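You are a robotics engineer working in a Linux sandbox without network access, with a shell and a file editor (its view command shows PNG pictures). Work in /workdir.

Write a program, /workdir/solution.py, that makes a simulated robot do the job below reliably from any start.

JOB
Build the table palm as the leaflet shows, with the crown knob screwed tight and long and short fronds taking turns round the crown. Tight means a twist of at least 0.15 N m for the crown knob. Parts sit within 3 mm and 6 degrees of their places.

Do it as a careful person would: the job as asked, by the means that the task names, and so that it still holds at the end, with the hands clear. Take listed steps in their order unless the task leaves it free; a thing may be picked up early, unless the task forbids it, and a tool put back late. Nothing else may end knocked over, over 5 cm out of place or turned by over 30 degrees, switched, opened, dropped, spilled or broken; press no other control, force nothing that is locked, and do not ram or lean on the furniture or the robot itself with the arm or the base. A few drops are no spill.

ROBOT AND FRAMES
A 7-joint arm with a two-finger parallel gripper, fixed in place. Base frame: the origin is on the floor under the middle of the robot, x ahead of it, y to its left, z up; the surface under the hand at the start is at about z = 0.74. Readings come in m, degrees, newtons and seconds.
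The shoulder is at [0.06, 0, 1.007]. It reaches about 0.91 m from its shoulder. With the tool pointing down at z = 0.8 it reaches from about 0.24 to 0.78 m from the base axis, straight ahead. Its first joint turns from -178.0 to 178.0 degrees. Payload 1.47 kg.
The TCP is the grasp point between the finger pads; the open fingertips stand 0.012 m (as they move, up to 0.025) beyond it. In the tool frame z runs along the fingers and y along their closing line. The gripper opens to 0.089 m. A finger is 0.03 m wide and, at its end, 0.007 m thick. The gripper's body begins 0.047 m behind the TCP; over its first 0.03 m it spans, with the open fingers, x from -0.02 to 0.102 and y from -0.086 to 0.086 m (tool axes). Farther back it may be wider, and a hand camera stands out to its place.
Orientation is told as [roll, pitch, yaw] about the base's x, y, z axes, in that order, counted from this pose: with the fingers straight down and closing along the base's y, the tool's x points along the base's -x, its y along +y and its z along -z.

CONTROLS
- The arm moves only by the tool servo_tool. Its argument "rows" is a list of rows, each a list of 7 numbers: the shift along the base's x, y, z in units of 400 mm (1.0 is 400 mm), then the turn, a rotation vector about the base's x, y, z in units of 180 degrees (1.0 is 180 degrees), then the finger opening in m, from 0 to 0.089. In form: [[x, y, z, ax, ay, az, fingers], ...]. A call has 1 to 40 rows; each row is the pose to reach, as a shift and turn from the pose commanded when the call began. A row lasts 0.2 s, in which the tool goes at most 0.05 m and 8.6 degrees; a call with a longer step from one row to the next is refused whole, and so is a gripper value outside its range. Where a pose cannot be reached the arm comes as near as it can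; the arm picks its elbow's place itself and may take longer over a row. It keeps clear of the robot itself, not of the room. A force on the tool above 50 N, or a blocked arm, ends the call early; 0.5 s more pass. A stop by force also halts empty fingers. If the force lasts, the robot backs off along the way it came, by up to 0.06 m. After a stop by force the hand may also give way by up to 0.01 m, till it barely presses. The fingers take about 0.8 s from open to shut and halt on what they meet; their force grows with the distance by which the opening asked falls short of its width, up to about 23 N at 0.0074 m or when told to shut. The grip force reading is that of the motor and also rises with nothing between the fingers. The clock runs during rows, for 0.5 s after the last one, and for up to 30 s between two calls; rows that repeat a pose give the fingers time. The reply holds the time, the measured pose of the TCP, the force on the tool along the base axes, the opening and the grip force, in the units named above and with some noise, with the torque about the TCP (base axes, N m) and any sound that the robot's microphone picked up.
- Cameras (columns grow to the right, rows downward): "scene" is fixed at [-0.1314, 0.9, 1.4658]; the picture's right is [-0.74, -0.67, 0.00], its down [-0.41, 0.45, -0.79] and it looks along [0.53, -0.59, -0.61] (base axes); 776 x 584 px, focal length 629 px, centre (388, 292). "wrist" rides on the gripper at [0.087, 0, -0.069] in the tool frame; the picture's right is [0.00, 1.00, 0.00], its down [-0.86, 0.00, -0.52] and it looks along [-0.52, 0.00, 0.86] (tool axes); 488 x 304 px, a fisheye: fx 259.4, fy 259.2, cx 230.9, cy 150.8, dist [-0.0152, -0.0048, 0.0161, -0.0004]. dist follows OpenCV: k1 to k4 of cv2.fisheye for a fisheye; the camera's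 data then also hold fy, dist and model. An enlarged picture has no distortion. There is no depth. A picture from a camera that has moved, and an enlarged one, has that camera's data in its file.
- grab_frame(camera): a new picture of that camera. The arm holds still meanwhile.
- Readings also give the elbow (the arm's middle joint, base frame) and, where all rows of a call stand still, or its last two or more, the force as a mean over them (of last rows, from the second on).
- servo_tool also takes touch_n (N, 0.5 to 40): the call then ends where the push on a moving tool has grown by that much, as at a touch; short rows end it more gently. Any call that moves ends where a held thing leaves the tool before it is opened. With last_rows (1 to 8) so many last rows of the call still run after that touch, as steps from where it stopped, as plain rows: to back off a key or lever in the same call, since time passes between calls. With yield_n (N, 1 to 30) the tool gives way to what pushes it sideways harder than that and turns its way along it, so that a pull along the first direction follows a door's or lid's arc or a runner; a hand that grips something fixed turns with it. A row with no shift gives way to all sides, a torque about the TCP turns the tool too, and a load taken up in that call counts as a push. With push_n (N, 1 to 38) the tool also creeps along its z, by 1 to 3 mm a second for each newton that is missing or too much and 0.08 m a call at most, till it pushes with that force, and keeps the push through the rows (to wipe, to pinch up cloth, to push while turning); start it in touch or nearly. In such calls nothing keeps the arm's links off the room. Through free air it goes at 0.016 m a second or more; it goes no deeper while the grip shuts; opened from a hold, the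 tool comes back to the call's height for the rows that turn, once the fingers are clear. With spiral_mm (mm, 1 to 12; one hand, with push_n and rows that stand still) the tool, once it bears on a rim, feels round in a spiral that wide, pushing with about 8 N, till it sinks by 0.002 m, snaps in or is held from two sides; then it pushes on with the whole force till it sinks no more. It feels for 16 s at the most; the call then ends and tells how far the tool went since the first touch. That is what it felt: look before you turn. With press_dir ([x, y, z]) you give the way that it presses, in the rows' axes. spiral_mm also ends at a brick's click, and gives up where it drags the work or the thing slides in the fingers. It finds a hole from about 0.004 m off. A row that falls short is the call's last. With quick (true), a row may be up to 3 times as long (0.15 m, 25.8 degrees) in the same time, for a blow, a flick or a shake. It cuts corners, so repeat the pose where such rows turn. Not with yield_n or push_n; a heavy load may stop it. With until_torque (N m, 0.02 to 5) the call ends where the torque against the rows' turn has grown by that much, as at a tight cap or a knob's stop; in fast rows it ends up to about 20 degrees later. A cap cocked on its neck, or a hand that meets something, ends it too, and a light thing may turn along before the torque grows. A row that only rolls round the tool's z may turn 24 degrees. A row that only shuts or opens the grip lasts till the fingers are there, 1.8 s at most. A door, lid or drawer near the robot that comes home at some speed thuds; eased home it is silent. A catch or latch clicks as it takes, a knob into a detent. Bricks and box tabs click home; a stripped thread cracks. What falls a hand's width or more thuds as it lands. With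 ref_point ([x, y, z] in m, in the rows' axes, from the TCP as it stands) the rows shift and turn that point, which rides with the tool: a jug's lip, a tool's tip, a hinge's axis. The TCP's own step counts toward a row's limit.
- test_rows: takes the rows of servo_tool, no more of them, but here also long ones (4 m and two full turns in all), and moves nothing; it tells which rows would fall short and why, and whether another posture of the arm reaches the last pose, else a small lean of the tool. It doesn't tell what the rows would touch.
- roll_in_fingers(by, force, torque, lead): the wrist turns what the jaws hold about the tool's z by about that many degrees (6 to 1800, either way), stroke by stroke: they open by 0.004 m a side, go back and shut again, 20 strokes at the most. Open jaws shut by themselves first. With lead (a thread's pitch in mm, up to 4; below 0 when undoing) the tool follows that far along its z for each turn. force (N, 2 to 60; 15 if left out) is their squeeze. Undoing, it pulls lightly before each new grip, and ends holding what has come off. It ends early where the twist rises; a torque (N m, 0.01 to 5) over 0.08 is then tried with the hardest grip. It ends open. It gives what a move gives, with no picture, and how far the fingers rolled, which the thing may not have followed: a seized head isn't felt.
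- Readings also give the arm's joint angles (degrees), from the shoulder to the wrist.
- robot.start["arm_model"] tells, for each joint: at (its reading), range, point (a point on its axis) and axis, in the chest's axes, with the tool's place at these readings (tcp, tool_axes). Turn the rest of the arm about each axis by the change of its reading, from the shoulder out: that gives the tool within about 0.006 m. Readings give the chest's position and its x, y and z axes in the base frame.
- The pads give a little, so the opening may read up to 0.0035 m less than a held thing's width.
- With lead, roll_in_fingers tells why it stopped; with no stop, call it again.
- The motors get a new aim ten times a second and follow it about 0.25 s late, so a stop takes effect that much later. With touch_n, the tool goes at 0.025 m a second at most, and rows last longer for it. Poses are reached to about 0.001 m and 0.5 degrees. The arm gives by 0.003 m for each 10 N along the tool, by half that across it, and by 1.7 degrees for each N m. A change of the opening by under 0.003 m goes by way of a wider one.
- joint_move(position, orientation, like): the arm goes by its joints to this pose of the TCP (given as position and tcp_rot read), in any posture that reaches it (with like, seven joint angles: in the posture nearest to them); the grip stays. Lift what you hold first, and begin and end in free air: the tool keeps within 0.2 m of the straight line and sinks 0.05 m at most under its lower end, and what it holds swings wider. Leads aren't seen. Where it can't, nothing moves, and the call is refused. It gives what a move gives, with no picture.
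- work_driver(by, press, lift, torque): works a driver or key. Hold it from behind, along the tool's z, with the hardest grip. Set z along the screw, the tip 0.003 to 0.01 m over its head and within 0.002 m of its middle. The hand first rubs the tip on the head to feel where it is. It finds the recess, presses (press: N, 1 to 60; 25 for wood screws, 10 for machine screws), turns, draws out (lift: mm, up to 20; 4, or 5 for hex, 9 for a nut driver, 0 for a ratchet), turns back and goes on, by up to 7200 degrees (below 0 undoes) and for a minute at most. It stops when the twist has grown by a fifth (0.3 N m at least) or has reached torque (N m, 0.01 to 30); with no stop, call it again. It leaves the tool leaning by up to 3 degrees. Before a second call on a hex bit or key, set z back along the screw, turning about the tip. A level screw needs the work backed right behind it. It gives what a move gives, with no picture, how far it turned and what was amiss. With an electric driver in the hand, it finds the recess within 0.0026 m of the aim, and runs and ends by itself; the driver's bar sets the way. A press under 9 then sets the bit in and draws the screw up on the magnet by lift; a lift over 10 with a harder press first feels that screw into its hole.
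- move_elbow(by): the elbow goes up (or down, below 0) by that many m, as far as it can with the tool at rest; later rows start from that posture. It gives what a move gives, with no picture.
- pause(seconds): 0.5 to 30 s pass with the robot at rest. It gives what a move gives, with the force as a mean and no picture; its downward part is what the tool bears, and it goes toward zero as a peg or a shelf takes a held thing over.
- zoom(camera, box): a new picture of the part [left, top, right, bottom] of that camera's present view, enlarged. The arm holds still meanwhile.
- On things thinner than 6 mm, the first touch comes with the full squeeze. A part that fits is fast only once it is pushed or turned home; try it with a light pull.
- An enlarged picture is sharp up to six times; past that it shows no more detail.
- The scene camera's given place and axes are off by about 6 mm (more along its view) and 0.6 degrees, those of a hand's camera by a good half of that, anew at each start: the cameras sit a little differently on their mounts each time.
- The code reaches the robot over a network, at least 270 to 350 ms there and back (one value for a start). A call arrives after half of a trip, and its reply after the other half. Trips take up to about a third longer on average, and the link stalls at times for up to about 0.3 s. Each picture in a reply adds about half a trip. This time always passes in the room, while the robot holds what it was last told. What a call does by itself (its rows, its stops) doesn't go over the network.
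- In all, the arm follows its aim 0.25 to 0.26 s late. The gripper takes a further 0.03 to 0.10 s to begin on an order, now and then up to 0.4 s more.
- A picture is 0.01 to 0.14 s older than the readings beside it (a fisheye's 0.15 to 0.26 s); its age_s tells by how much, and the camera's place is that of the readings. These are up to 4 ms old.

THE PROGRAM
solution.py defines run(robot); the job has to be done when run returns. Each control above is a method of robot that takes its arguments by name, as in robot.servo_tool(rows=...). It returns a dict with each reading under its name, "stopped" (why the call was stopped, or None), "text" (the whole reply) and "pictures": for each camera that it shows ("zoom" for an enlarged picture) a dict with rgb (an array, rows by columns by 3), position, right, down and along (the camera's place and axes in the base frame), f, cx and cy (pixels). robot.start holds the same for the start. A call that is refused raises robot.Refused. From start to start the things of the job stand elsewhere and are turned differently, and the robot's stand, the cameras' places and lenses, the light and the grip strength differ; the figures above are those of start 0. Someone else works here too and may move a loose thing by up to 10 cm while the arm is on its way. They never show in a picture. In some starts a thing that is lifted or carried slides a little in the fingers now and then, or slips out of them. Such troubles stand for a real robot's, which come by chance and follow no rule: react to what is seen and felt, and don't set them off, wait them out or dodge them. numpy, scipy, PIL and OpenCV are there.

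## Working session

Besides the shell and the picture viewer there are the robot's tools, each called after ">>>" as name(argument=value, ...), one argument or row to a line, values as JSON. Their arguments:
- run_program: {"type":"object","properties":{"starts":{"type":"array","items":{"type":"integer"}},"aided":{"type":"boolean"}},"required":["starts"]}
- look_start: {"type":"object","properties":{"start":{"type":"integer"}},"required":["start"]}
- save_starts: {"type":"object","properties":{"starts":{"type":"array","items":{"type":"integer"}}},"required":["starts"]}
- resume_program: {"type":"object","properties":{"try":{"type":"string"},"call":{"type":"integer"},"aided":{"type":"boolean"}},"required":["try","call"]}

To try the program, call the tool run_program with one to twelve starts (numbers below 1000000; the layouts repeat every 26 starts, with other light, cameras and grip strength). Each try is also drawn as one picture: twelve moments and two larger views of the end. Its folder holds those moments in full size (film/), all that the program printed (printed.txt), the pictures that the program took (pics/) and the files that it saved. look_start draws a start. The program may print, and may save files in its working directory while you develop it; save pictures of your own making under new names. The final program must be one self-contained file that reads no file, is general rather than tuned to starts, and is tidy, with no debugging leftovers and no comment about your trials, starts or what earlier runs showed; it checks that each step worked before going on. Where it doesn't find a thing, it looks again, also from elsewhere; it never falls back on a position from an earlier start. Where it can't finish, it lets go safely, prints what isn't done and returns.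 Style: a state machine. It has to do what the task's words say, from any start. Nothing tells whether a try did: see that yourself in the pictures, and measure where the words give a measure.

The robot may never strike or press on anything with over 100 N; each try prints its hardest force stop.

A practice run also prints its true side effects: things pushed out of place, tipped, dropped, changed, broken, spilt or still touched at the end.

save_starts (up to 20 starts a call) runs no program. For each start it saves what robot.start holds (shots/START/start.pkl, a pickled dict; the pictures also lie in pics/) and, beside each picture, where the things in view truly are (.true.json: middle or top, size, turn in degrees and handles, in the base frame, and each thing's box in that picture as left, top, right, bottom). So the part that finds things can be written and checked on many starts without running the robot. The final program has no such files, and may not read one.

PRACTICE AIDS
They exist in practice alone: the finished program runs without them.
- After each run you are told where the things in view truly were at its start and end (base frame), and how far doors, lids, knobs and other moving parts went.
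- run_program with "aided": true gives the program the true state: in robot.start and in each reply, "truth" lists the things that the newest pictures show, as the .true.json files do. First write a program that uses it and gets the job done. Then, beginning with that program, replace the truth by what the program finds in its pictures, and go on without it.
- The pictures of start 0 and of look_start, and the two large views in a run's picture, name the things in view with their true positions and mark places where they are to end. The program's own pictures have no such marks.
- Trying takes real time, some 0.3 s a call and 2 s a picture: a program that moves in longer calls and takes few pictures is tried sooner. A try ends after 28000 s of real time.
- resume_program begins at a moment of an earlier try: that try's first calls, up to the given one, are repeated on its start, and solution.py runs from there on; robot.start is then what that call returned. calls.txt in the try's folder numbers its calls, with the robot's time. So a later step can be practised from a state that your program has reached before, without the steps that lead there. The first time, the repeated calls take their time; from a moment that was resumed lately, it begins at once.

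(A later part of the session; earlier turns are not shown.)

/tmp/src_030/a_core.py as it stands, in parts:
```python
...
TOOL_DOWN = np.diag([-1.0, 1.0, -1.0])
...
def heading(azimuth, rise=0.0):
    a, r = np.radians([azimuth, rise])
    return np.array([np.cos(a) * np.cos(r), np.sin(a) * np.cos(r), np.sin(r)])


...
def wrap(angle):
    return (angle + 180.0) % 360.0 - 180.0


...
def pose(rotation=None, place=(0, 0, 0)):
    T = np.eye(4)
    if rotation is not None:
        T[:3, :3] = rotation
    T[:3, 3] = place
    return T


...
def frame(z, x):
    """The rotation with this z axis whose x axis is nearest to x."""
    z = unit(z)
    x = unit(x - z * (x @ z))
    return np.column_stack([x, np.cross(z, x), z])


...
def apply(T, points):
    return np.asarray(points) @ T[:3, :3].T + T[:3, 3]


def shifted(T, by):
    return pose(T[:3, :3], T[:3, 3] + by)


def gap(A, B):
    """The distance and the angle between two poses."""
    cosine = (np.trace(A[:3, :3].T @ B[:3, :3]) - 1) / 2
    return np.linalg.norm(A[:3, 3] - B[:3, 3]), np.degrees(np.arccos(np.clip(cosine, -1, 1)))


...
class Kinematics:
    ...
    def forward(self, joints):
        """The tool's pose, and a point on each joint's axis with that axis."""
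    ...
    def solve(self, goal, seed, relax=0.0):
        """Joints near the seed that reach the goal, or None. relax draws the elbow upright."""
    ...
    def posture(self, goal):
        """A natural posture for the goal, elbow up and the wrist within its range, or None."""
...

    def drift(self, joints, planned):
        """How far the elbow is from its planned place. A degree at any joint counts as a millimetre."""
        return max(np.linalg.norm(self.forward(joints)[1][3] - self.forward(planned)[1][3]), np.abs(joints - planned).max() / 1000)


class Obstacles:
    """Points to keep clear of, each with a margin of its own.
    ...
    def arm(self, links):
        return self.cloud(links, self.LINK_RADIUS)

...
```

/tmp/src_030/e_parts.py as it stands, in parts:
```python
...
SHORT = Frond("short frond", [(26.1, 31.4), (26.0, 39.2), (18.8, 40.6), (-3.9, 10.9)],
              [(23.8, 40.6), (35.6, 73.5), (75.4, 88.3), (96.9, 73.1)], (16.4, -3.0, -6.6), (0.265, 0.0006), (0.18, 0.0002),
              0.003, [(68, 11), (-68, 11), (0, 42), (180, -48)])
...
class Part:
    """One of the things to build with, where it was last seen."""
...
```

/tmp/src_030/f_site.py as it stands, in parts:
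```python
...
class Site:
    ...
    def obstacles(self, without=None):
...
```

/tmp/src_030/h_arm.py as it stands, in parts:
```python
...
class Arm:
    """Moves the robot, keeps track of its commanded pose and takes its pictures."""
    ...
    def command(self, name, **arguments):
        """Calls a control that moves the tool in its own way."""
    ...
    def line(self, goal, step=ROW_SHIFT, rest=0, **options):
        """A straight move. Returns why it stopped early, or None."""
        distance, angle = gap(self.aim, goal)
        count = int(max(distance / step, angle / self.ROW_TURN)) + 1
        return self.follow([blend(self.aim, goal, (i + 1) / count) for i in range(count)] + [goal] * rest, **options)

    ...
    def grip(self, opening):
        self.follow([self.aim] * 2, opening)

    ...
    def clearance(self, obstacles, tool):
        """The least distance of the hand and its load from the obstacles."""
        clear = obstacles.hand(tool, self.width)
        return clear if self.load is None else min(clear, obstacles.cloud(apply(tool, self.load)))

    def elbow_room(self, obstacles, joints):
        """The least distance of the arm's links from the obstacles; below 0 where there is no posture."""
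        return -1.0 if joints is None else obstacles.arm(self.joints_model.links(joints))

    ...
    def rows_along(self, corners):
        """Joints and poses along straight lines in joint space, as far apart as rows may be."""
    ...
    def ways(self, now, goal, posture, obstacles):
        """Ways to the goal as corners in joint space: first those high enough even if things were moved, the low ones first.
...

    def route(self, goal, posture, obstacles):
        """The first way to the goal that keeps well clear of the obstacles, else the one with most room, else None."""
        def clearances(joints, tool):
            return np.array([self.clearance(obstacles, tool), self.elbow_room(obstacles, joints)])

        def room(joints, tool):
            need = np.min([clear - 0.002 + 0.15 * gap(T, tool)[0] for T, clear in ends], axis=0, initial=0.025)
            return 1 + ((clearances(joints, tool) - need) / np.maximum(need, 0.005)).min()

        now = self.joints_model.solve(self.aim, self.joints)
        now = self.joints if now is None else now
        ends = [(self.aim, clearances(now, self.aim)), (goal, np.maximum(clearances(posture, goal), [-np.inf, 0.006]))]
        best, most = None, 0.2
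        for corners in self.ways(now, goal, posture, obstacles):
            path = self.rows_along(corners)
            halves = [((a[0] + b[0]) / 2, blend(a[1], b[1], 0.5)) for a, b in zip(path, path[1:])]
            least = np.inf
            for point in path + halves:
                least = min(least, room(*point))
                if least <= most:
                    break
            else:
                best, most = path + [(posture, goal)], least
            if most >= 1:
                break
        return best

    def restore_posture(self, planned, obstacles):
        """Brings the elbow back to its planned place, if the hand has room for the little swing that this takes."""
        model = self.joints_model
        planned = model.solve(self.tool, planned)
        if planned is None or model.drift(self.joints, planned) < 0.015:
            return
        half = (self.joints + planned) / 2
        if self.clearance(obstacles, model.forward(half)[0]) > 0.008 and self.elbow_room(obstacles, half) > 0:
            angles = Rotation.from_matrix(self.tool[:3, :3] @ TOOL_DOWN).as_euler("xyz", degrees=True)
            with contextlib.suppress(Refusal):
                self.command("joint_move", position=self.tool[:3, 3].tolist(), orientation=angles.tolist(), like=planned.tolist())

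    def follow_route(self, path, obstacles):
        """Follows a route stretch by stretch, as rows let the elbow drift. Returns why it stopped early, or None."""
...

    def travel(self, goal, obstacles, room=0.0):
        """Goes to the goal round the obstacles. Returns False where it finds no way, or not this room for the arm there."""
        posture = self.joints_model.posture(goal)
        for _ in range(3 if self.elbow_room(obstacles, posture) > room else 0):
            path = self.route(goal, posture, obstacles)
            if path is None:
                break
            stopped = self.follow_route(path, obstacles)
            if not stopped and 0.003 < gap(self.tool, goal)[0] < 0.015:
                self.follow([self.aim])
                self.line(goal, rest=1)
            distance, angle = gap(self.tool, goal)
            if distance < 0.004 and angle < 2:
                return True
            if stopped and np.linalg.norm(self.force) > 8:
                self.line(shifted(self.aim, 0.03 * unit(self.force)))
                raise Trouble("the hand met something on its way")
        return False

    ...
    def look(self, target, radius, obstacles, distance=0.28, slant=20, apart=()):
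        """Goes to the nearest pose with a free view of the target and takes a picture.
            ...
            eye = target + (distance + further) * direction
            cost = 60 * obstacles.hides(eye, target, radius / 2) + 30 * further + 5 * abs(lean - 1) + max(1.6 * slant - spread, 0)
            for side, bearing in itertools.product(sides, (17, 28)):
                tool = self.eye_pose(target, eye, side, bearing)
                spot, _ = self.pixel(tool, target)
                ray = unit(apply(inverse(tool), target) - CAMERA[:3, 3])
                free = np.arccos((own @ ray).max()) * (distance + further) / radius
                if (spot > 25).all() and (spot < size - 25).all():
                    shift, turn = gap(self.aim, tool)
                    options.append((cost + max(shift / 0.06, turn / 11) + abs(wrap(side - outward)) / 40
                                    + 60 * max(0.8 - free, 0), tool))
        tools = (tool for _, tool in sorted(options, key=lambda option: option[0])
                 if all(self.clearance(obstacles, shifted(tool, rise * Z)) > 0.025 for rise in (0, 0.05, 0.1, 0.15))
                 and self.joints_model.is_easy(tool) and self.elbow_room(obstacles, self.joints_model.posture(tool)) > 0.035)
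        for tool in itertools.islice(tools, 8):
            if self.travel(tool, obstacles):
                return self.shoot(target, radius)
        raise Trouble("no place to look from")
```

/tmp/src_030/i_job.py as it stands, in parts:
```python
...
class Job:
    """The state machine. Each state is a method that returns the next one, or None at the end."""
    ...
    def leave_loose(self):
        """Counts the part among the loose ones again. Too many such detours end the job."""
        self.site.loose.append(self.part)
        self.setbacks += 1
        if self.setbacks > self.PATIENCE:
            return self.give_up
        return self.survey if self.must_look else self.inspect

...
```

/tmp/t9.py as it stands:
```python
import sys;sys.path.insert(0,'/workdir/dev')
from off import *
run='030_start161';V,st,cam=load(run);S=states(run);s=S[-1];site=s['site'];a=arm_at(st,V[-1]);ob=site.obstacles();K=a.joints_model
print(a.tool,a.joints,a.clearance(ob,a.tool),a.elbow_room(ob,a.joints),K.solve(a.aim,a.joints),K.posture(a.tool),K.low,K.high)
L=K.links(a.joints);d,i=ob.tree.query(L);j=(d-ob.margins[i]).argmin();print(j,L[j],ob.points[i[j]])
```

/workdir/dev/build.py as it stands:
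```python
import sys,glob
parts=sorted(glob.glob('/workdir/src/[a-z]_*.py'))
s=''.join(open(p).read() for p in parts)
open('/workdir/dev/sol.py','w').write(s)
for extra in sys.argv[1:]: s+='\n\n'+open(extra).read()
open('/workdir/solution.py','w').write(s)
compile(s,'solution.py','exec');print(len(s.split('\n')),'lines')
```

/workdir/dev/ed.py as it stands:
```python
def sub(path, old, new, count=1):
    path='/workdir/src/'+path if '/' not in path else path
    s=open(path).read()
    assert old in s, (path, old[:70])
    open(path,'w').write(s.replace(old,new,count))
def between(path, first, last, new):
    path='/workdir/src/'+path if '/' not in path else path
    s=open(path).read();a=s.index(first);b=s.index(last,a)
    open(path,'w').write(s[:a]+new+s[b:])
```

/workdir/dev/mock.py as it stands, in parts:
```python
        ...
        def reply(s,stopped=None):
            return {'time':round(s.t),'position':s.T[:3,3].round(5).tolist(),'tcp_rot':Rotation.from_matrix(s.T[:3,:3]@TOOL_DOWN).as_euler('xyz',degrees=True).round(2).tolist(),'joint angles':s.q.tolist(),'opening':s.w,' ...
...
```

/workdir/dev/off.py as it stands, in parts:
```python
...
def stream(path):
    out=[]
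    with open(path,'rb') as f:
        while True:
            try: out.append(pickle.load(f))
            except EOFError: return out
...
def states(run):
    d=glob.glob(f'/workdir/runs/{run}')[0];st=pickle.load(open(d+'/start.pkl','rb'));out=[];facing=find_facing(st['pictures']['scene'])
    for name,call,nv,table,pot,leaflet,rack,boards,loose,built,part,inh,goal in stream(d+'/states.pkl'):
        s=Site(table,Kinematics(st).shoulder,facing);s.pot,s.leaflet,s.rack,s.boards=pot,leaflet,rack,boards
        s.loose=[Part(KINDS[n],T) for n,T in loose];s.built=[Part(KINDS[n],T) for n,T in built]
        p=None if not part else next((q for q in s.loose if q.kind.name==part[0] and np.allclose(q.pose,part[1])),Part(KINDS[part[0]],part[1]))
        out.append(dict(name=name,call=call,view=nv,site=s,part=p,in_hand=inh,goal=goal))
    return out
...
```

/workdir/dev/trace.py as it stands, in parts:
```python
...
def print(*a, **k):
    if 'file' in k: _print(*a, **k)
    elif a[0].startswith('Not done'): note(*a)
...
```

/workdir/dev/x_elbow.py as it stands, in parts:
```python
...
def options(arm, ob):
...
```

```bash
cd /workdir && export OMP_NUM_THREADS=1 && cat >> /tmp/t9.py <<'E'
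goal=pose(frame(-Z,heading(-50)),[0.3,-0.3,1.0]);post=K.posture(goal);print(post)
for n,c in enumerate(a.ways(a.joints,goal,post,ob)):
    if n in (0,3,8):
        print(n,[(round(float(a.clearance(ob,T)),3),round(float(a.elbow_room(ob,j)),3)) for j,T in a.rows_along(c)])
print(K.forward(a.joints)[1],K.forward(K.posture(a.tool))[1])
E
python /tmp/t9.py | tail -20; grep -c "REFUSED" runs/0{27,29,30}_*/calls.log | grep -v ':0'; grep -h -B1 -A1 "REFUSED" runs/0{27,29,30}_*/calls.log | sed -e "s/\[\"joints.*//" -e 's/F \[.*\] w/w/' | cut -c1-200; grep -h "move_elbow" runs/*/calls.log | head -5 | cut -c1-330
```

```text
 [ 0.83    0.0019 -0.5577  0.9298]
 [ 0.      0.      0.      1.    ]] [-57.9 -77.4 -69.5 168.1 -10.5  77.3 -91.6] 0.03 -0.029226706696211684 [-57.8877 -77.3741 -69.5321 168.1317 -10.5075  77.2453 -91.5922] [-106.2354  -37.1877  -14.8096  165.7865   33.356    89.4559 -138.8098] [-171. -112. -171.    1. -171.  -91. -171.] [171. 114. 171. 177. 171. 174. 171.]
25 [-0.081   0.2014  1.0283] [-0.11  0.17  1.03]
[-51.3661 -17.6018  -0.0023 129.4117   0.0032  68.1859  -1.3383]
0 [(0.03, -0.035), (0.03, -0.042), (0.03, -0.046), (0.03, -0.046), (0.03, -0.053), (0.03, -0.052), (0.03, -0.058), (0.03, -0.039), (0.03, -0.01), (0.03, 0.018), (0.03, 0.37), (0.03, 0.357), (0.03, 0.354)]
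3 [(0.03, -0.035), (0.03, -0.042), (0.03, -0.046), (0.03, -0.046), (0.03, -0.053), (0.03, -0.052), (0.03, -0.058), (0.03, -0.039), (0.03, -0.01), (0.03, 0.018), (0.03, 0.37), (0.03, 0.357), (0.03, 0.354)]
8 [(0.03, -0.063), (0.03, -0.062), (0.03, -0.06), (0.03, -0.055), (0.03, -0.048), (0.03, -0.056), (0.03, -0.056), (0.03, -0.049), (0.03, -0.029), (0.03, 0.001), (0.03, 0.031), (0.03, 0.368), (0.03, 0.354)]
[[ 0.06    0.      1.007 ]
 [ 0.06    0.      1.007 ]
 [-0.0921  0.2422  1.0709]
 [-0.1316  0.2126  1.0889]
 [-0.0762 -0.1336  1.0693]
 [-0.0762 -0.1336  1.0693]
 [ 0.0164 -0.1929  1.0136]] [[ 0.06    0.      1.007 ]
 [ 0.06    0.      1.007 ]
 [ 0.1094  0.1701  1.2405]
 [ 0.0853  0.135   1.2711]
 [-0.0409 -0.153   1.1148]
 [-0.0409 -0.153   1.1148]
 [ 0.0166 -0.193   1.0133]]
runs/029_start50/calls.log:2
runs/029_start51/calls.log:1
runs/030_start161/calls.log:2
runs/030_start163/calls.log:1
919 pick servo_tool {'rows': 15} t 1722.9 [0.1621, -0.2781, 1.2601] [-36.6, 27.3, 117.8] w 0.0242 0.1 J [-103, -33, -3, 110, 44, 108, -40]  
920 joint_move REFUSED it found no way there; nothing moved
921 pick servo_tool {'rows': 6} t 1726.1 [0.1892, -0.2874, 1.2595] [-33.4, -3.3, 82.4] w 0.0242 0.1 J [-111, -30, 9, 102, 40, 109, 9]  
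--
1072 inspect servo_tool {'rows': 12} t 1971.7 [0.1516, -0.3257, 0.9367] [-0.3, 41.3, 163.1] w 0.016 0.0 J [-97, -30, 1, 157, 51, 57, -111]  
1073 joint_move REFUSED it found no way there; nothing moved
1074 inspect servo_tool {'rows': 1} t 1973.1 [0.1519, -0.3257, 0.9367] [-0.3, 41.2, 163.1] w 0.016 0.0 J [-97, -30, 1, 157, 51, 57, -111]  
--
766 inspect servo_tool {'rows': 12} t 1515.1 [0.0963, -0.2841, 0.9276] [-0.1, 16.9, 122.3] w 0.0161 0.1 J [-90, -50, 2, 167, 14, 48, -39]  
767 joint_move REFUSED it found no way there; nothing moved
768 inspect servo_tool {'rows': 1} t 1516.7 [0.0963, -0.2842, 0.9277] [-0.1, 16.9, 122.2] w 0.0161 0.0 J [-90, -50, 2, 167, 14, 49, -39]  
--
461 inspect servo_tool {'rows': 13} t 917.1 [0.1598, -0.1721, 0.9036] [0.1, 41.4, -158.8] w 0.0161 0.1 J [-94, -42, -7, 167, 31, 79, -133]  
462 joint_move REFUSED it found no way there; nothing moved
463 inspect servo_tool {'rows': 1} t 918.6 [0.1599, -0.1722, 0.9038] [0.1, 41.4, -158.8] w 0.0161 0.1 J [-94, -42, -7, 167, 31, 79, -133]  
--
792 inspect servo_tool {'rows': 5} t 1458.7 [0.1594, -0.2029, 1.2698] [-3.8, 54.9, -171.6] w 0.0158 0.0 J [-52, -48, -32, 116, 33, 103, -76]  
793 joint_move REFUSED it found no way there; nothing moved
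794 inspect servo_tool {'rows': 12} t 1463.0 [0.1386, -0.169, 0.9299] [0.3, 56.1, -168.7] w 0.0158 0.1 J [-58, -77, -70, 168, -10, 77, -92]  
--
1338 inspect servo_tool {'rows': 5} t 2334.9 [0.122, 0.1609, 1.2664] [0.1, 30.3, -159.9] w 0.016 0.0 J [74, -56, 12, 114, -17, 106, 54]  ["out of reach, approached as far as the arm can: row 3 (row 3:
1339 joint_move REFUSED it found no way there; nothing moved
1340 inspect servo_tool {'rows': 2} t 2336.9 [0.1421, 0.155, 1.2647] [5.5, 24.2, -156.4] w 0.016 0.0 J [74, -52, 8, 110, -18, 111, 49]  
20 survey move_elbow {'by': 0.15} t 26.2 [0.5595, -0.2173, 1.1046] [-0.5, 33.8, 156.6] F [0.2, -0.2, 0.4] M [-0.02, 0.05, -0.01] w 0.0888 0.0  ['out of reach, approached as far as the arm can: row 1']
25 survey move_elbow {'by': 0.15} t 32.4 [0.6099, -0.0082, 1.1058] [0.0, 33.5, 179.2] F [0.3, 0.6, -0.5] M [0.0, 0.0, -0.04] w 0.0888 0.0  ['out of reach, approached as far as the arm can: row 1']
57 cal move_elbow {'by': 0.15} t 81.0 [0.595, -0.0224, 0.9755] [0.1, 10.0, -161.1] F [0.6, -0.2, 0.4] M [0.02, 0.0, 0.03] w 0.0888 0.1  ['out of reach, approached as far as the arm can: row 1']
116 long frond 12 move_elbow {'by': 0.15} t 158.2 [0.4824, -0.4316, 0.9354] [-0.1, 9.9, -170.3] F [0.6, 0.4, -0.9] M [0.04, -0.01, 0.05] w 0.0888 0.1  ['out of reach, approached as far as the arm can: row 1']
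29 survey move_elbow {'by': 0.15} t 37.7 [0.4592, 0.3732, 1.1081] [0.0, 33.8, -136.9] F [-1.1, 0.1, 0.0] M [0.02, -0.03, 0.04] w 0.0888 0.1  ['out of reach, approached as far as the arm can: row 1']
```

```bash
cd /workdir && export OMP_NUM_THREADS=1 && cat > /tmp/e3.py <<'E'
import sys;sys.path.insert(0,'/workdir/dev')
from ed import *
sub('h_arm.py','''    def restore_posture(self, planned, obstacles):
        """Brings the elbow back to its planned place, if the hand has room for the little swing that this takes."""
''','''    def raise_elbow(self, posture):
        """Raises an elbow that has sunk well below its place in this posture, with the tool at rest."""
        if posture is not None:
            sunk = self.joints_model.elbow(posture)[2] - self.joints_model.elbow(self.joints)[2]
            if sunk > 0.025:
                with contextlib.suppress(Refusal):
                    self.command("move_elbow", by=float(sunk))

    def restore_posture(self, planned, obstacles):
        """Brings the elbow back to its planned place: by the joints, if the hand has room for the little swing that this takes."""
''')
sub('h_arm.py','''orientation=angles.tolist(), like=planned.tolist())
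''','''orientation=angles.tolist(), like=planned.tolist())
        self.raise_elbow(planned)
''')
sub('a_core.py','''    def drift(self, joints, planned):''','''    def elbow(self, joints):
        return self.forward(joints)[1][3]

    def drift(self, joints, planned):''')
sub('a_core.py','np.linalg.norm(self.forward(joints)[1][3] - self.forward(planned)[1][3])','np.linalg.norm(self.elbow(joints) - self.elbow(planned))')
sub('h_arm.py','''                    shift, turn = gap(self.aim, tool)
                    options.append((cost + max(shift / 0.06, turn / 11) + abs(wrap(side - outward)) / 40
                                    + 60 * max(0.8 - free, 0), tool))''','''                    shift, turn = gap(self.aim, tool)
                    wrist_out = (apply(tool, -0.25 * Z) - self.joints_model.shoulder) @ heading(outward)
                    options.append((cost + max(shift / 0.06, turn / 11) + abs(wrap(side - outward)) / 40
                                    + 60 * max(0.8 - free, 0) + 100 * max(0.2 - wrist_out, 0), tool))''')
sub('i_job.py','''        if self.setbacks > self.PATIENCE:
            return self.give_up
        return self.survey if self.must_look else self.choose''','''        self.arm.raise_elbow(self.arm.joints_model.posture(self.arm.tool))
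        if self.setbacks > self.PATIENCE:
            return self.give_up
        return self.survey if self.must_look else self.choose''')
E
python /tmp/e3.py && cat > /tmp/x.py <<'E'
def run(robot):
    a=Arm(robot);K=a.joints_model
    ob=Obstacles([(np.array([[5.,5,5]]),0)],lambda p:0.0,None)
    P=lambda p,r: pose(Rotation.from_euler('xyz',r,degrees=True).as_matrix()@TOOL_DOWN,p)
    def show(t): print(t,a.joints,a.tool[:3,3],a.reply['elbow'],K.elbow(a.joints).round(3),a.reply['text'][-200:].replace('\n',' | '))
    a.line(shifted(a.aim,0.2*Z));a.grip(0.016)
    a.command('joint_move',position=[0.2135,-0.1686,1.2535],orientation=[-33.1,22.7,166.7],like=[-73.6,-28.2,-7.8,101.6,34.7,118,-55]);show('jm')
    a.line(P([0.1594,-0.2029,1.2698],[-3.8,54.9,-171.6]));show('rows')
    a.restore_posture(K.posture(a.tool),ob);show('restored');print(K.posture(a.tool))
    a.line(P([0.1386,-0.169,0.93],[0.3,56.1,-168.7]));show('down')
    a.raise_elbow(K.posture(a.tool));show('raised');print(K.posture(a.tool))
E
python dev/build.py /tmp/x.py
```

```text
2765 lines
```

>>> run_program(
  starts=[161],
  aided=true,
)

```text
start 161: the program ran to its end; ended at 16 s after 8 calls; force stops 0; side effects: none; picture: runs/031_start161/film.png
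truly, at the start (base frame, m): weighted palm pot middle [0.463, 0.084, 0.851], turned 108.0 degrees; trunk foot middle [0.235, 0.305, 0.753], turned -9.0 degrees; trunk section middle [0.409, 0.232, 0.761], turned 110.0 degrees; trunk section middle [0.287, 0.118, 0.753], turned -9.0 degrees; trunk section middle [0.459, 0.448, 0.761], turned -166.0 degrees; trunk section middle [0.24, 0.059, 0.753], turned 97.0 degrees; coconut ring middle [0.344, 0.588, 0.748], turned -45.0 degrees; slotted crown middle [0.336, 0.238, 0.759], turned 74.0 degrees; long frond middle [0.274, -0.095, 0.761], turned -67.0 degrees; short frond middle [0.472, -0.167, 0.794], turned 7.0 degrees; long frond middle [0.353, -0.247, 0.775], turned 7.0 degrees; short frond middle [0.333, -0.184, 0.794], turned 7.0 degrees; long frond middle [0.498, -0.345, 0.761], turned 46.0 degrees; short frond middle [0.465, -0.103, 0.794], turned 7.0 degrees; long frond middle [0.338, -0.377, 0.761], turned 38.0 degrees; short frond middle [0.48, -0.232, 0.794], turned 7.0 degrees
truly, at the end (base frame, m): weighted palm pot middle [0.463, 0.084, 0.851], turned 108.0 degrees; trunk foot middle [0.235, 0.305, 0.753], turned -9.0 degrees; trunk section middle [0.409, 0.232, 0.761], turned 110.0 degrees; trunk section middle [0.287, 0.118, 0.753], turned -9.0 degrees; trunk section middle [0.459, 0.448, 0.761], turned -166.0 degrees; trunk section middle [0.24, 0.059, 0.753], turned 97.0 degrees; coconut ring middle [0.344, 0.588, 0.748], turned -45.0 degrees; slotted crown middle [0.336, 0.238, 0.759], turned 74.0 degrees; long frond middle [0.274, -0.095, 0.761], turned -67.0 degrees; short frond middle [0.472, -0.167, 0.794], turned 7.0 degrees; long frond middle [0.353, -0.247, 0.775], turned 7.0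 degrees; short frond middle [0.333, -0.184, 0.794], turned 7.0 degrees; long frond middle [0.498, -0.345, 0.761], turned 46.0 degrees; short frond middle [0.465, -0.103, 0.794], turned 7.0 degrees; long frond middle [0.338, -0.377, 0.761], turned 38.0 degrees; short frond middle [0.48, -0.232, 0.794], turned 7.0 degrees
jm [-67.5 -28.9 -11.4 102.1  33.4 124.5 -54.9] [ 0.2132 -0.1681  1.2532] [0.0133, 0.0859, 1.288] [0.013 0.085 1.288] ce: 0.1 | joint angles: [-67.5, -28.9, -11.4, 102.1, 33.4, 124.5, -54.9] | elbow: [0.0133, 0.0859, 1.288] | chest position: [0.0, -0.0, 1.007] | chest axes: [[1.0, 0.0, 0.0], [0.0, 1.0, 0.0], [0.0, 0.0, 1.0]]
rows [-52.7 -47.9 -31.2 116.1  33.3 102.8 -76.9] [ 0.1609 -0.2038  1.2695] [-0.0752, 0.1344, 1.2382] [-0.075  0.132  1.237] ] | elbow: [-0.0752, 0.1344, 1.2382] | joints allow a turn about the tool's z of: [0.0, -210.0] | chest position: [0.0, -0.0001, 1.007] | chest axes: [[1.0, 0.0, 0.0], [0.0, 1.0, 0.0001], [0.0, -0.0001, 1.0]]
restored [-52.7 -47.9 -31.1 116.   33.3 102.9 -76.8] [ 0.1609 -0.2036  1.2696] [-0.077, 0.1331, 1.2397] [-0.075  0.132  1.237] , 102.9, -76.8] | elbow: [-0.077, 0.1331, 1.2397] | out of reach, approached as far as the arm can: row 1 | chest position: [0.0, -0.0, 1.007] | chest axes: [[1.0, 0.0, 0.0], [0.0, 1.0, 0.0], [0.0, 0.0, 1.0]]
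[-79.73209864 -38.28599244 -20.7639396  113.88469496  43.86469532
 114.96278955 -89.88212749]
down [-57.6 -78.8 -70.4 168.1 -11.8  77.7 -90.4] [ 0.1379 -0.1686  0.9294] [-0.1342, 0.2126, 1.0812] [-0.134  0.213  1.081] 77.7, -90.4] | elbow: [-0.1342, 0.2126, 1.0812] | joints allow a turn about the tool's z of: [0.0, -30.0] | chest position: [0.0, -0.0, 1.007] | chest axes: [[1.0, 0.0, 0.0], [0.0, 1.0, 0.0], [0.0, 0.0, 1.0]]
raised [-57.6 -78.8 -70.3 168.1 -11.8  77.7 -90.4] [ 0.1376 -0.1687  0.9296] [-0.1342, 0.2126, 1.0812] [-0.134  0.213  1.081] , 77.7, -90.4] | elbow: [-0.1342, 0.2126, 1.0812] | out of reach, approached as far as the arm can: row 1 | chest position: [0.0, -0.0, 1.007] | chest axes: [[1.0, 0.0, 0.0], [0.0, 1.0, 0.0], [0.0, 0.0, 1.0]]
[-106.59110626  -37.170022    -14.78735671  165.79510139   33.21919283
   89.5738106  -138.9642423 ]
```

```bash
cd /workdir && export OMP_NUM_THREADS=1 && cat > /tmp/e4.py <<'E'
import sys;sys.path.insert(0,'/workdir/dev')
from ed import *
between('h_arm.py','    def raise_elbow(','    def restore_posture(','')
sub('h_arm.py','its planned place: by the joints, if the hand','its planned place, if the hand')
sub('h_arm.py','        self.raise_elbow(planned)\n','')
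sub('i_job.py','        self.arm.raise_elbow(self.arm.joints_model.posture(self.arm.tool))\n','')
sub('h_arm.py','''    def route(self, goal, posture, obstacles):
        """The first way to the goal that''','''    def route(self, start, goal, posture, obstacles):
        """The first way to the goal that''')
sub('h_arm.py','''        now = self.joints_model.solve(self.aim, self.joints)
        now = self.joints if now is None else now
''','''        now = self.joints_model.solve(self.aim, start)
        now = start if now is None else now
''')
sub('h_arm.py','''    def travel(self, goal, obstacles, room=0.0):''','''    def starts(self):
        """The postures to plan a route from: the present one, then the natural one if the elbow has swung far from it."""
        yield self.joints
        model, natural = self.joints_model, self.joints_model.posture(self.aim)
        if natural is not None and abs(natural[6] - self.joints[6]) < 120 and model.drift(self.joints, natural) > 0.1:
            yield natural

    def travel(self, goal, obstacles, room=0.0):''')
sub('h_arm.py','''            path = self.route(goal, posture, obstacles)
''','''            path = next(filter(None, (self.route(start, goal, posture, obstacles) for start in self.starts())), None)
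''')
E
python /tmp/e4.py && grep -n "\.route(" src/*.py dev/trace.py dev/dbg.py; python - <<'E'
import sys;sys.path.insert(0,'/workdir/dev')
import pickle
from off import *
s=stream('/workdir/runs/030_start161/states.pkl')[-1]
open('/tmp/x.py','w').write(f'''
def run(robot):
    j=Job(robot);a=j.arm;K=a.joints_model;site=j.site
    site.pot=np.array({s[4].tolist()});site.leaflet=np.array({s[5].tolist()})
    site.loose=[Part(SHORT,np.array({s[8][0][1].tolist()}))]
    ob=site.obstacles()
    P=lambda p,r: pose(Rotation.from_euler('xyz',r,degrees=True).as_matrix()@TOOL_DOWN,p)
    read=a.read
    def rd(r):
        read(r);print('   ',a.joints.round(),a.tool[:3,3].round(2),round(a.elbow_room(ob,a.joints),3),[l[:70] for l in r['text'].split('\\n') if 'leant' in l or 'reach' in l]);return r
    a.read=rd
    a.line(shifted(a.aim,0.2*Z));a.grip(0.016)
    for k in range(2):
        a.line(shifted(a.aim,(1.2-a.aim[2,3])*Z))
        a.command('joint_move',position=[0.2135,-0.1686,1.2535],orientation=[-33.1,22.7,166.7],like=[-73.6,-28.2,-7.8,101.6,34.7,118,-55])
        a.line(P([0.1594,-0.2029,1.2698],[-3.8,54.9,-171.6]))
        a.line(P([0.1386,-0.169,0.93],[0.3,56.1,-168.7]));print('down')
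        if k==0: a.look(site.loose[0].middle,0.09,ob,0.28,25)
        else: print(a.travel(pose(frame(-Z,heading(40)),[0.35,0.3,1.1]),ob))
        print('done')
''')
E
python dev/build.py /tmp/x.py
```

```text
src/h_arm.py:225:            path = next(filter(None, (self.route(start, goal, posture, obstacles) for start in self.starts())), None)
2771 lines
```

>>> run_program(
  starts=[161],
  aided=true,
)

```text
start 161: the program ran to its end; ended at 38 s after 14 calls; force stops 0; side effects: none; picture: runs/032_start161/film.png
truly, at the start (base frame, m): weighted palm pot middle [0.463, 0.084, 0.851], turned 108.0 degrees; trunk foot middle [0.235, 0.305, 0.753], turned -9.0 degrees; trunk section middle [0.409, 0.232, 0.761], turned 110.0 degrees; trunk section middle [0.287, 0.118, 0.753], turned -9.0 degrees; trunk section middle [0.459, 0.448, 0.761], turned -166.0 degrees; trunk section middle [0.24, 0.059, 0.753], turned 97.0 degrees; coconut ring middle [0.344, 0.588, 0.748], turned -45.0 degrees; slotted crown middle [0.336, 0.238, 0.759], turned 74.0 degrees; long frond middle [0.274, -0.095, 0.761], turned -67.0 degrees; short frond middle [0.472, -0.167, 0.794], turned 7.0 degrees; long frond middle [0.353, -0.247, 0.775], turned 7.0 degrees; short frond middle [0.333, -0.184, 0.794], turned 7.0 degrees; long frond middle [0.498, -0.345, 0.761], turned 46.0 degrees; short frond middle [0.465, -0.103, 0.794], turned 7.0 degrees; long frond middle [0.338, -0.377, 0.761], turned 38.0 degrees; short frond middle [0.48, -0.232, 0.794], turned 7.0 degrees
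truly, at the end (base frame, m): weighted palm pot middle [0.463, 0.084, 0.851], turned 108.0 degrees; trunk foot middle [0.235, 0.305, 0.753], turned -9.0 degrees; trunk section middle [0.409, 0.232, 0.761], turned 110.0 degrees; trunk section middle [0.287, 0.118, 0.753], turned -9.0 degrees; trunk section middle [0.459, 0.448, 0.761], turned -166.0 degrees; trunk section middle [0.24, 0.059, 0.753], turned 97.0 degrees; coconut ring middle [0.344, 0.588, 0.748], turned -45.0 degrees; slotted crown middle [0.336, 0.238, 0.759], turned 74.0 degrees; long frond middle [0.274, -0.095, 0.761], turned -67.0 degrees; short frond middle [0.472, -0.167, 0.794], turned 7.0 degrees; long frond middle [0.353, -0.247, 0.775], turned 7.0 degrees; short frond middle [0.333, -0.184, 0.794], turned 7.0 degrees; long frond middle [0.498, -0.345, 0.761], turned 46.0 degrees; short frond middle [0.465, -0.103, 0.794], turned 7.0 degrees; long frond middle [0.338, -0.377, 0.761], turned 38.0 degrees; short frond middle [0.48, -0.232, 0.794], turned 7.0 degrees
    [-28.  13. -25.  49.   6. 119. 131.] [ 0.38 -0.32  1.27] 0.038 []
    [-28.  13. -25.  49.   6. 119. 131.] [ 0.38 -0.32  1.27] 0.037 []
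    [-23.   1. -23.  76.   1. 103. 134.] [ 0.38 -0.32  1.2 ] 0.041 []
    [-67. -29. -11. 102.  34. 125. -55.] [ 0.21 -0.17  1.25] 0.023 []
    [-52. -48. -31. 116.  33. 102. -76.] [ 0.16 -0.2   1.27] -0.065 []
    [-58. -78. -69. 168. -10.  77. -91.] [ 0.14 -0.17  0.93] -0.029 []
down
    [  -5.  -59.  -66.  148.  -13.   80. -101.] [ 0.2  -0.19  0.94] 0.264 []
    [  -5.  -59.  -66.  148.  -13.   80. -101.] [ 0.2  -0.19  0.94] 0.264 []
done
    [  2. -52. -46. 110.   7. 109. -84.] [ 0.2  -0.19  1.2 ] 0.045 []
    [-68. -29. -11. 102.  34. 125. -55.] [ 0.21 -0.17  1.25] 0.024 []
    [-52. -48. -32. 116.  33. 103. -76.] [ 0.16 -0.2   1.27] -0.064 []
    [-58. -80. -71. 169. -13.  78. -90.] [ 0.14 -0.17  0.93] -0.027 []
down
    [ 39. -12.   6. 107.   1.  85.   4.] [0.35 0.3  1.1 ] 0.032 []
True
done
```

```bash
cd /workdir && export OMP_NUM_THREADS=1 && python dev/build.py && python dev/lint.py; wc -l solution.py src/*.py; grep -n "HACK\|truth\|dbg\|trace\|note(" solution.py | head -20
```

```text
2749 lines
unused local moved misses
unused local points bodies
unused local moved misses
unused local gravel balance
unused local paper find_leaflet
unused local levels find_leaflet
unused local slope guess_boards
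unused local rise __init__
unused local girth __init__
unused local xx make
unused local xy make
unused local yy make
unused local slopes make
unused local direction make
unused local edges make
unused local masks guess_fronds
unused local tree find_fronds
unused local top on_trunk
unused local side on_trunk
unused local rim guess_crown
unused local taken free_slots
unused local block obstacles
unused local surroundings best
unused local taken to_park
unused local blade to_park
unused local shoulder free_places
unused local x to_turn_over
unused local z to_turn_over
unused local lean to_turn_over
unused local most to_move
unused local aside ways
unused local angle ways
unused local higher turn_over
long lines [216, 689, 761, 1011, 1026, 1167, 1175, 1237, 1346, 1541, 1544, 1628, 1771, 1790, 1794, 2626, 2639]
  2748 solution.py
   297 src/a_core.py
    98 src/b_view.py
   230 src/c_fit.py
   160 src/d_find.py
   491 src/e_parts.py
   156 src/f_site.py
   374 src/g_plan.py
   299 src/h_arm.py
   643 src/i_job.py
  5496 total
101:    cosine = (np.trace(A[:3, :3].T @ B[:3, :3]) - 1) / 2
```

```bash
cd /workdir && diff -ru /tmp/src_030 src | head -200
```

```text
diff -ru /tmp/src_030/a_core.py src/a_core.py
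--- /tmp/src_030/a_core.py	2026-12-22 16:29:35.386144798 +0000
+++ src/a_core.py	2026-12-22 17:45:25.291549703 +0000
@@ -233,9 +233,12 @@
         balls = np.vstack([spine + breadth, spine - breadth, cheek, neck])
         return balls[(np.linalg.norm(balls[:, :2] - shoulder[:2], axis=1) > 0.165) | (balls[:, 2] > shoulder[2] + 0.19)]
 
+    def elbow(self, joints):
+        return self.forward(joints)[1][3]
+
     def drift(self, joints, planned):
         """How far the elbow is from its planned place. A degree at any joint counts as a millimetre."""
-        return max(np.linalg.norm(self.forward(joints)[1][3] - self.forward(planned)[1][3]), np.abs(joints - planned).max() / 1000)
+        return max(np.linalg.norm(self.elbow(joints) - self.elbow(planned)), np.abs(joints - planned).max() / 1000)
 
 
 class Obstacles:
diff -ru /tmp/src_030/h_arm.py src/h_arm.py
--- /tmp/src_030/h_arm.py	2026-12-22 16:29:35.386182260 +0000
+++ src/h_arm.py	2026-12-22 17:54:23.963331194 +0000
@@ -156,7 +156,7 @@
                 if half is not None and (not wary or all(map(is_high, np.linspace(high, half, 5).reshape(-1, 7)))):
                     yield [now, low[0], high[0], half, high[1], low[1], posture]
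 
-    def route(self, goal, posture, obstacles):
+    def route(self, start, goal, posture, obstacles):
         """The first way to the goal that keeps well clear of the obstacles, else the one with most room, else None."""
         def clearances(joints, tool):
             return np.array([self.clearance(obstacles, tool), self.elbow_room(obstacles, joints)])
@@ -165,8 +165,8 @@
             need = np.min([clear - 0.002 + 0.15 * gap(T, tool)[0] for T, clear in ends], axis=0, initial=0.025)
             return 1 + ((clearances(joints, tool) - need) / np.maximum(need, 0.005)).min()
 
-        now = self.joints_model.solve(self.aim, self.joints)
-        now = self.joints if now is None else now
+        now = self.joints_model.solve(self.aim, start)
+        now = start if now is None else now
         ends = [(self.aim, clearances(now, self.aim)), (goal, np.maximum(clearances(posture, goal), [-np.inf, 0.006]))]
         best, most = None, 0.2
         for corners in self.ways(now, goal, posture, obstacles):
@@ -211,11 +211,18 @@
             path = path[count:]
         return None
 
+    def starts(self):
+        """The postures to plan a route from: the present one, then the natural one if the elbow has swung far from it."""
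+        yield self.joints
+        model, natural = self.joints_model, self.joints_model.posture(self.aim)
+        if natural is not None and abs(natural[6] - self.joints[6]) < 120 and model.drift(self.joints, natural) > 0.1:
+            yield natural
+
     def travel(self, goal, obstacles, room=0.0):
         """Goes to the goal round the obstacles. Returns False where it finds no way, or not this room for the arm there."""
         posture = self.joints_model.posture(goal)
         for _ in range(3 if self.elbow_room(obstacles, posture) > room else 0):
-            path = self.route(goal, posture, obstacles)
+            path = next(filter(None, (self.route(start, goal, posture, obstacles) for start in self.starts())), None)
             if path is None:
                 break
             stopped = self.follow_route(path, obstacles)
@@ -280,8 +287,9 @@
                 free = np.arccos((own @ ray).max()) * (distance + further) / radius
                 if (spot > 25).all() and (spot < size - 25).all():
                     shift, turn = gap(self.aim, tool)
+                    wrist_out = (apply(tool, -0.25 * Z) - self.joints_model.shoulder) @ heading(outward)
                     options.append((cost + max(shift / 0.06, turn / 11) + abs(wrap(side - outward)) / 40
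-                                    + 60 * max(0.8 - free, 0), tool))
+                                    + 60 * max(0.8 - free, 0) + 100 * max(0.2 - wrist_out, 0), tool))
         tools = (tool for _, tool in sorted(options, key=lambda option: option[0])
                  if all(self.clearance(obstacles, shifted(tool, rise * Z)) > 0.025 for rise in (0, 0.05, 0.1, 0.15))
                  and self.joints_model.is_easy(tool) and self.elbow_room(obstacles, self.joints_model.posture(tool)) > 0.035)
```

```bash
cd /workdir && export OMP_NUM_THREADS=1 && python dev/build.py dev/dbg.py dev/trace.py && (timeout 280 python dev/mock.py 030_start161 > /tmp/m161.txt 2>&1 & timeout 280 python dev/mock.py 030_start163 > /tmp/m163.txt 2>&1; wait); tail -n 8 /tmp/m161.txt; tail -n 8 /tmp/m163.txt; python dev/build.py; for n in 216 689 761 1011 1026 1167 1175 1237 1346 1541 1544 1628 1771 1790 1794 2626 2639; do sed -n ${n}p solution.py | awk -v n=$n '{print n": "length($0)": "$0}'; done; cat dev/lint.py | head -40
```

```text
2875 lines
030_start161 [629 v107] END 16 934  cpu 54 jm 77 [] [334 v61] !! links plant 0.003 [-35. -31.  19. 118.  15.  93. -66.]
030_start163 [865 v139] END 16 1328  cpu 62 jm 124 ['park', 'park', 'park', 'park'] [806 v131] !! links lift 0.002 [-31. -34.  -2. 169.  -2.  45. 148.]
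2749 lines
216: 136:         """0 for a comfortable posture, about 1 at the end of a joint or with the arm stretched out, half that with a straight wrist."""
689: 135:                if view.sample(view.free, view.project(gravel)).min() > 0.99 and fit_pot([view], pose(None, centre), 0.004) is not None]
761: 132:     return view.cached("lightness", lambda: np.where(view.tint[0] < 0.1, contrast(view)[..., 1], np.median(contrast(view)[..., 1])))
1011: 131:     """The crown's pose, turned over if the face that is best in sight shows slots where it should not, or none where it should."""
1026: 131:         total += sums.max() * min(kind.colour_share(view, core) / max(0.6 * view.sample(mask, view.project(core)).mean(), 0.01), 1)
1167: 139:                       fit_edges(views, kind.hole, shifted(T, (found.middle[2] - apply(T, kind.middle)[2]) * Z), SHIFT, (0.0015, 0.001)))[0]
1175: 138:     arcs = [top + 0.0138 * np.array([heading(azimuth_of(top - view.eye) + side * turn) for turn in range(45, 91, 5)]) for side in (1, -1)]
1237: 135:     T, overlap, sights = fit_outline([view], kind, part.pose, SLIDE, (0.002, 0.001), brassiness if kind is KNOB else greenness, covers)
1346: 134:             return sum(self.holder_of(part) is not None for part in self.loose if part.kind in (LONG, SHORT)), candidate[:3, 0] @ last
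1541: 135:     """The levelling of a frond with a swing that brings its stalk more into line with the arm, so that the hand can lean out to it."""
1544: 138:     return inverse(frond.pose) @ nudged(frond.pose, np.r_[0, 0, 0, swing * Z], (frond.kind.heel + frond.kind.neck) / 2) @ levelling(frond)
1628: 164:             cost = hold.cost + 20 * abs(tool[2, 1]) * bool(self.holds) + 10 * sum(gap(tool, other)[0] < 0.015 and gap(tool, other)[1] < 25 for other in self.failed)
1771: 135:                     room = min(planner.obstacles.hand(shifted(tool, 0.02 * Z), hold.width, self.APPROACH) for planner in (self, later))
1790: 138:             self.obstacles.hand(shifted(tool, share * aside + 0.004 * Z), width, self.APPROACH) > 0.002 for share in (0.5, 1))], key=cost)
1794: 133:     """A hold on the top of the rod, or on the knob, and the least shift that brings the pot to bare table in easy reach; or None."""
2626: 132:                     fit_frond(views, frond, site, site.covers(frond), (0.0015, 0.0007), stiffness=0.5), key=lambda fit: fit.quality)
2639: 132:         """Lifts the pot just off the table by its rod and sets it a little nearer, so that the hand reaches all round the crown."""
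import ast,builtins,sys,re,symtable
src=open('/workdir/dev/sol.py').read();t=ast.parse(src)
top=symtable.symtable(src,'s','exec');defined={s.get_name() for s in top.get_symbols() if s.is_assigned() or s.is_imported() or s.is_namespace()}|set(dir(builtins))
def walk(tab):
    for s in tab.get_symbols():
        if s.is_global() and s.is_referenced() and s.get_name() not in defined: print('undefined',s.get_name(),tab.get_name())
        if tab.get_type()=='function' and s.is_local() and not s.is_referenced() and not s.is_parameter() and s.get_name()!='_' and not any(s.get_name() in [q.get_name() for q in c.get_symbols()] for c in tab.get_children()): print('unused local',s.get_name(),tab.get_name())
    for c in tab.get_children(): walk(c)
walk(top)
names=[n.name for n in ast.walk(t) if isinstance(n,(ast.FunctionDef,ast.ClassDef))]+[s.get_name() for s in top.get_symbols() if s.is_assigned()]
for n in set(names):
    if len(re.findall(r'\b'+n+r'\b',src))<2 and not n.startswith('__'): print('unused',n)
attrs={n.attr for n in ast.walk(t) if isinstance(n,ast.Attribute) and isinstance(n.ctx,ast.Store)}|set(names)|{x.id for c in ast.walk(t) if isinstance(c,ast.ClassDef) for a in c.body if isinstance(a,ast.Assign) for x in ast.walk(a.targets[0]) if isinstance(x,ast.Name)}
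for n in ast.walk(t):
    if isinstance(n,ast.Attribute) and ast.unparse(n.value).split('.')[-1] in('self','arm','site','part','kind','plan','hold','planner','view','frond','crown') and n.attr not in attrs: print('no attr',ast.unparse(n),n.lineno)
print('long lines',[i+1 for i,l in enumerate(src.split('\n')) if len(l)>130])
```

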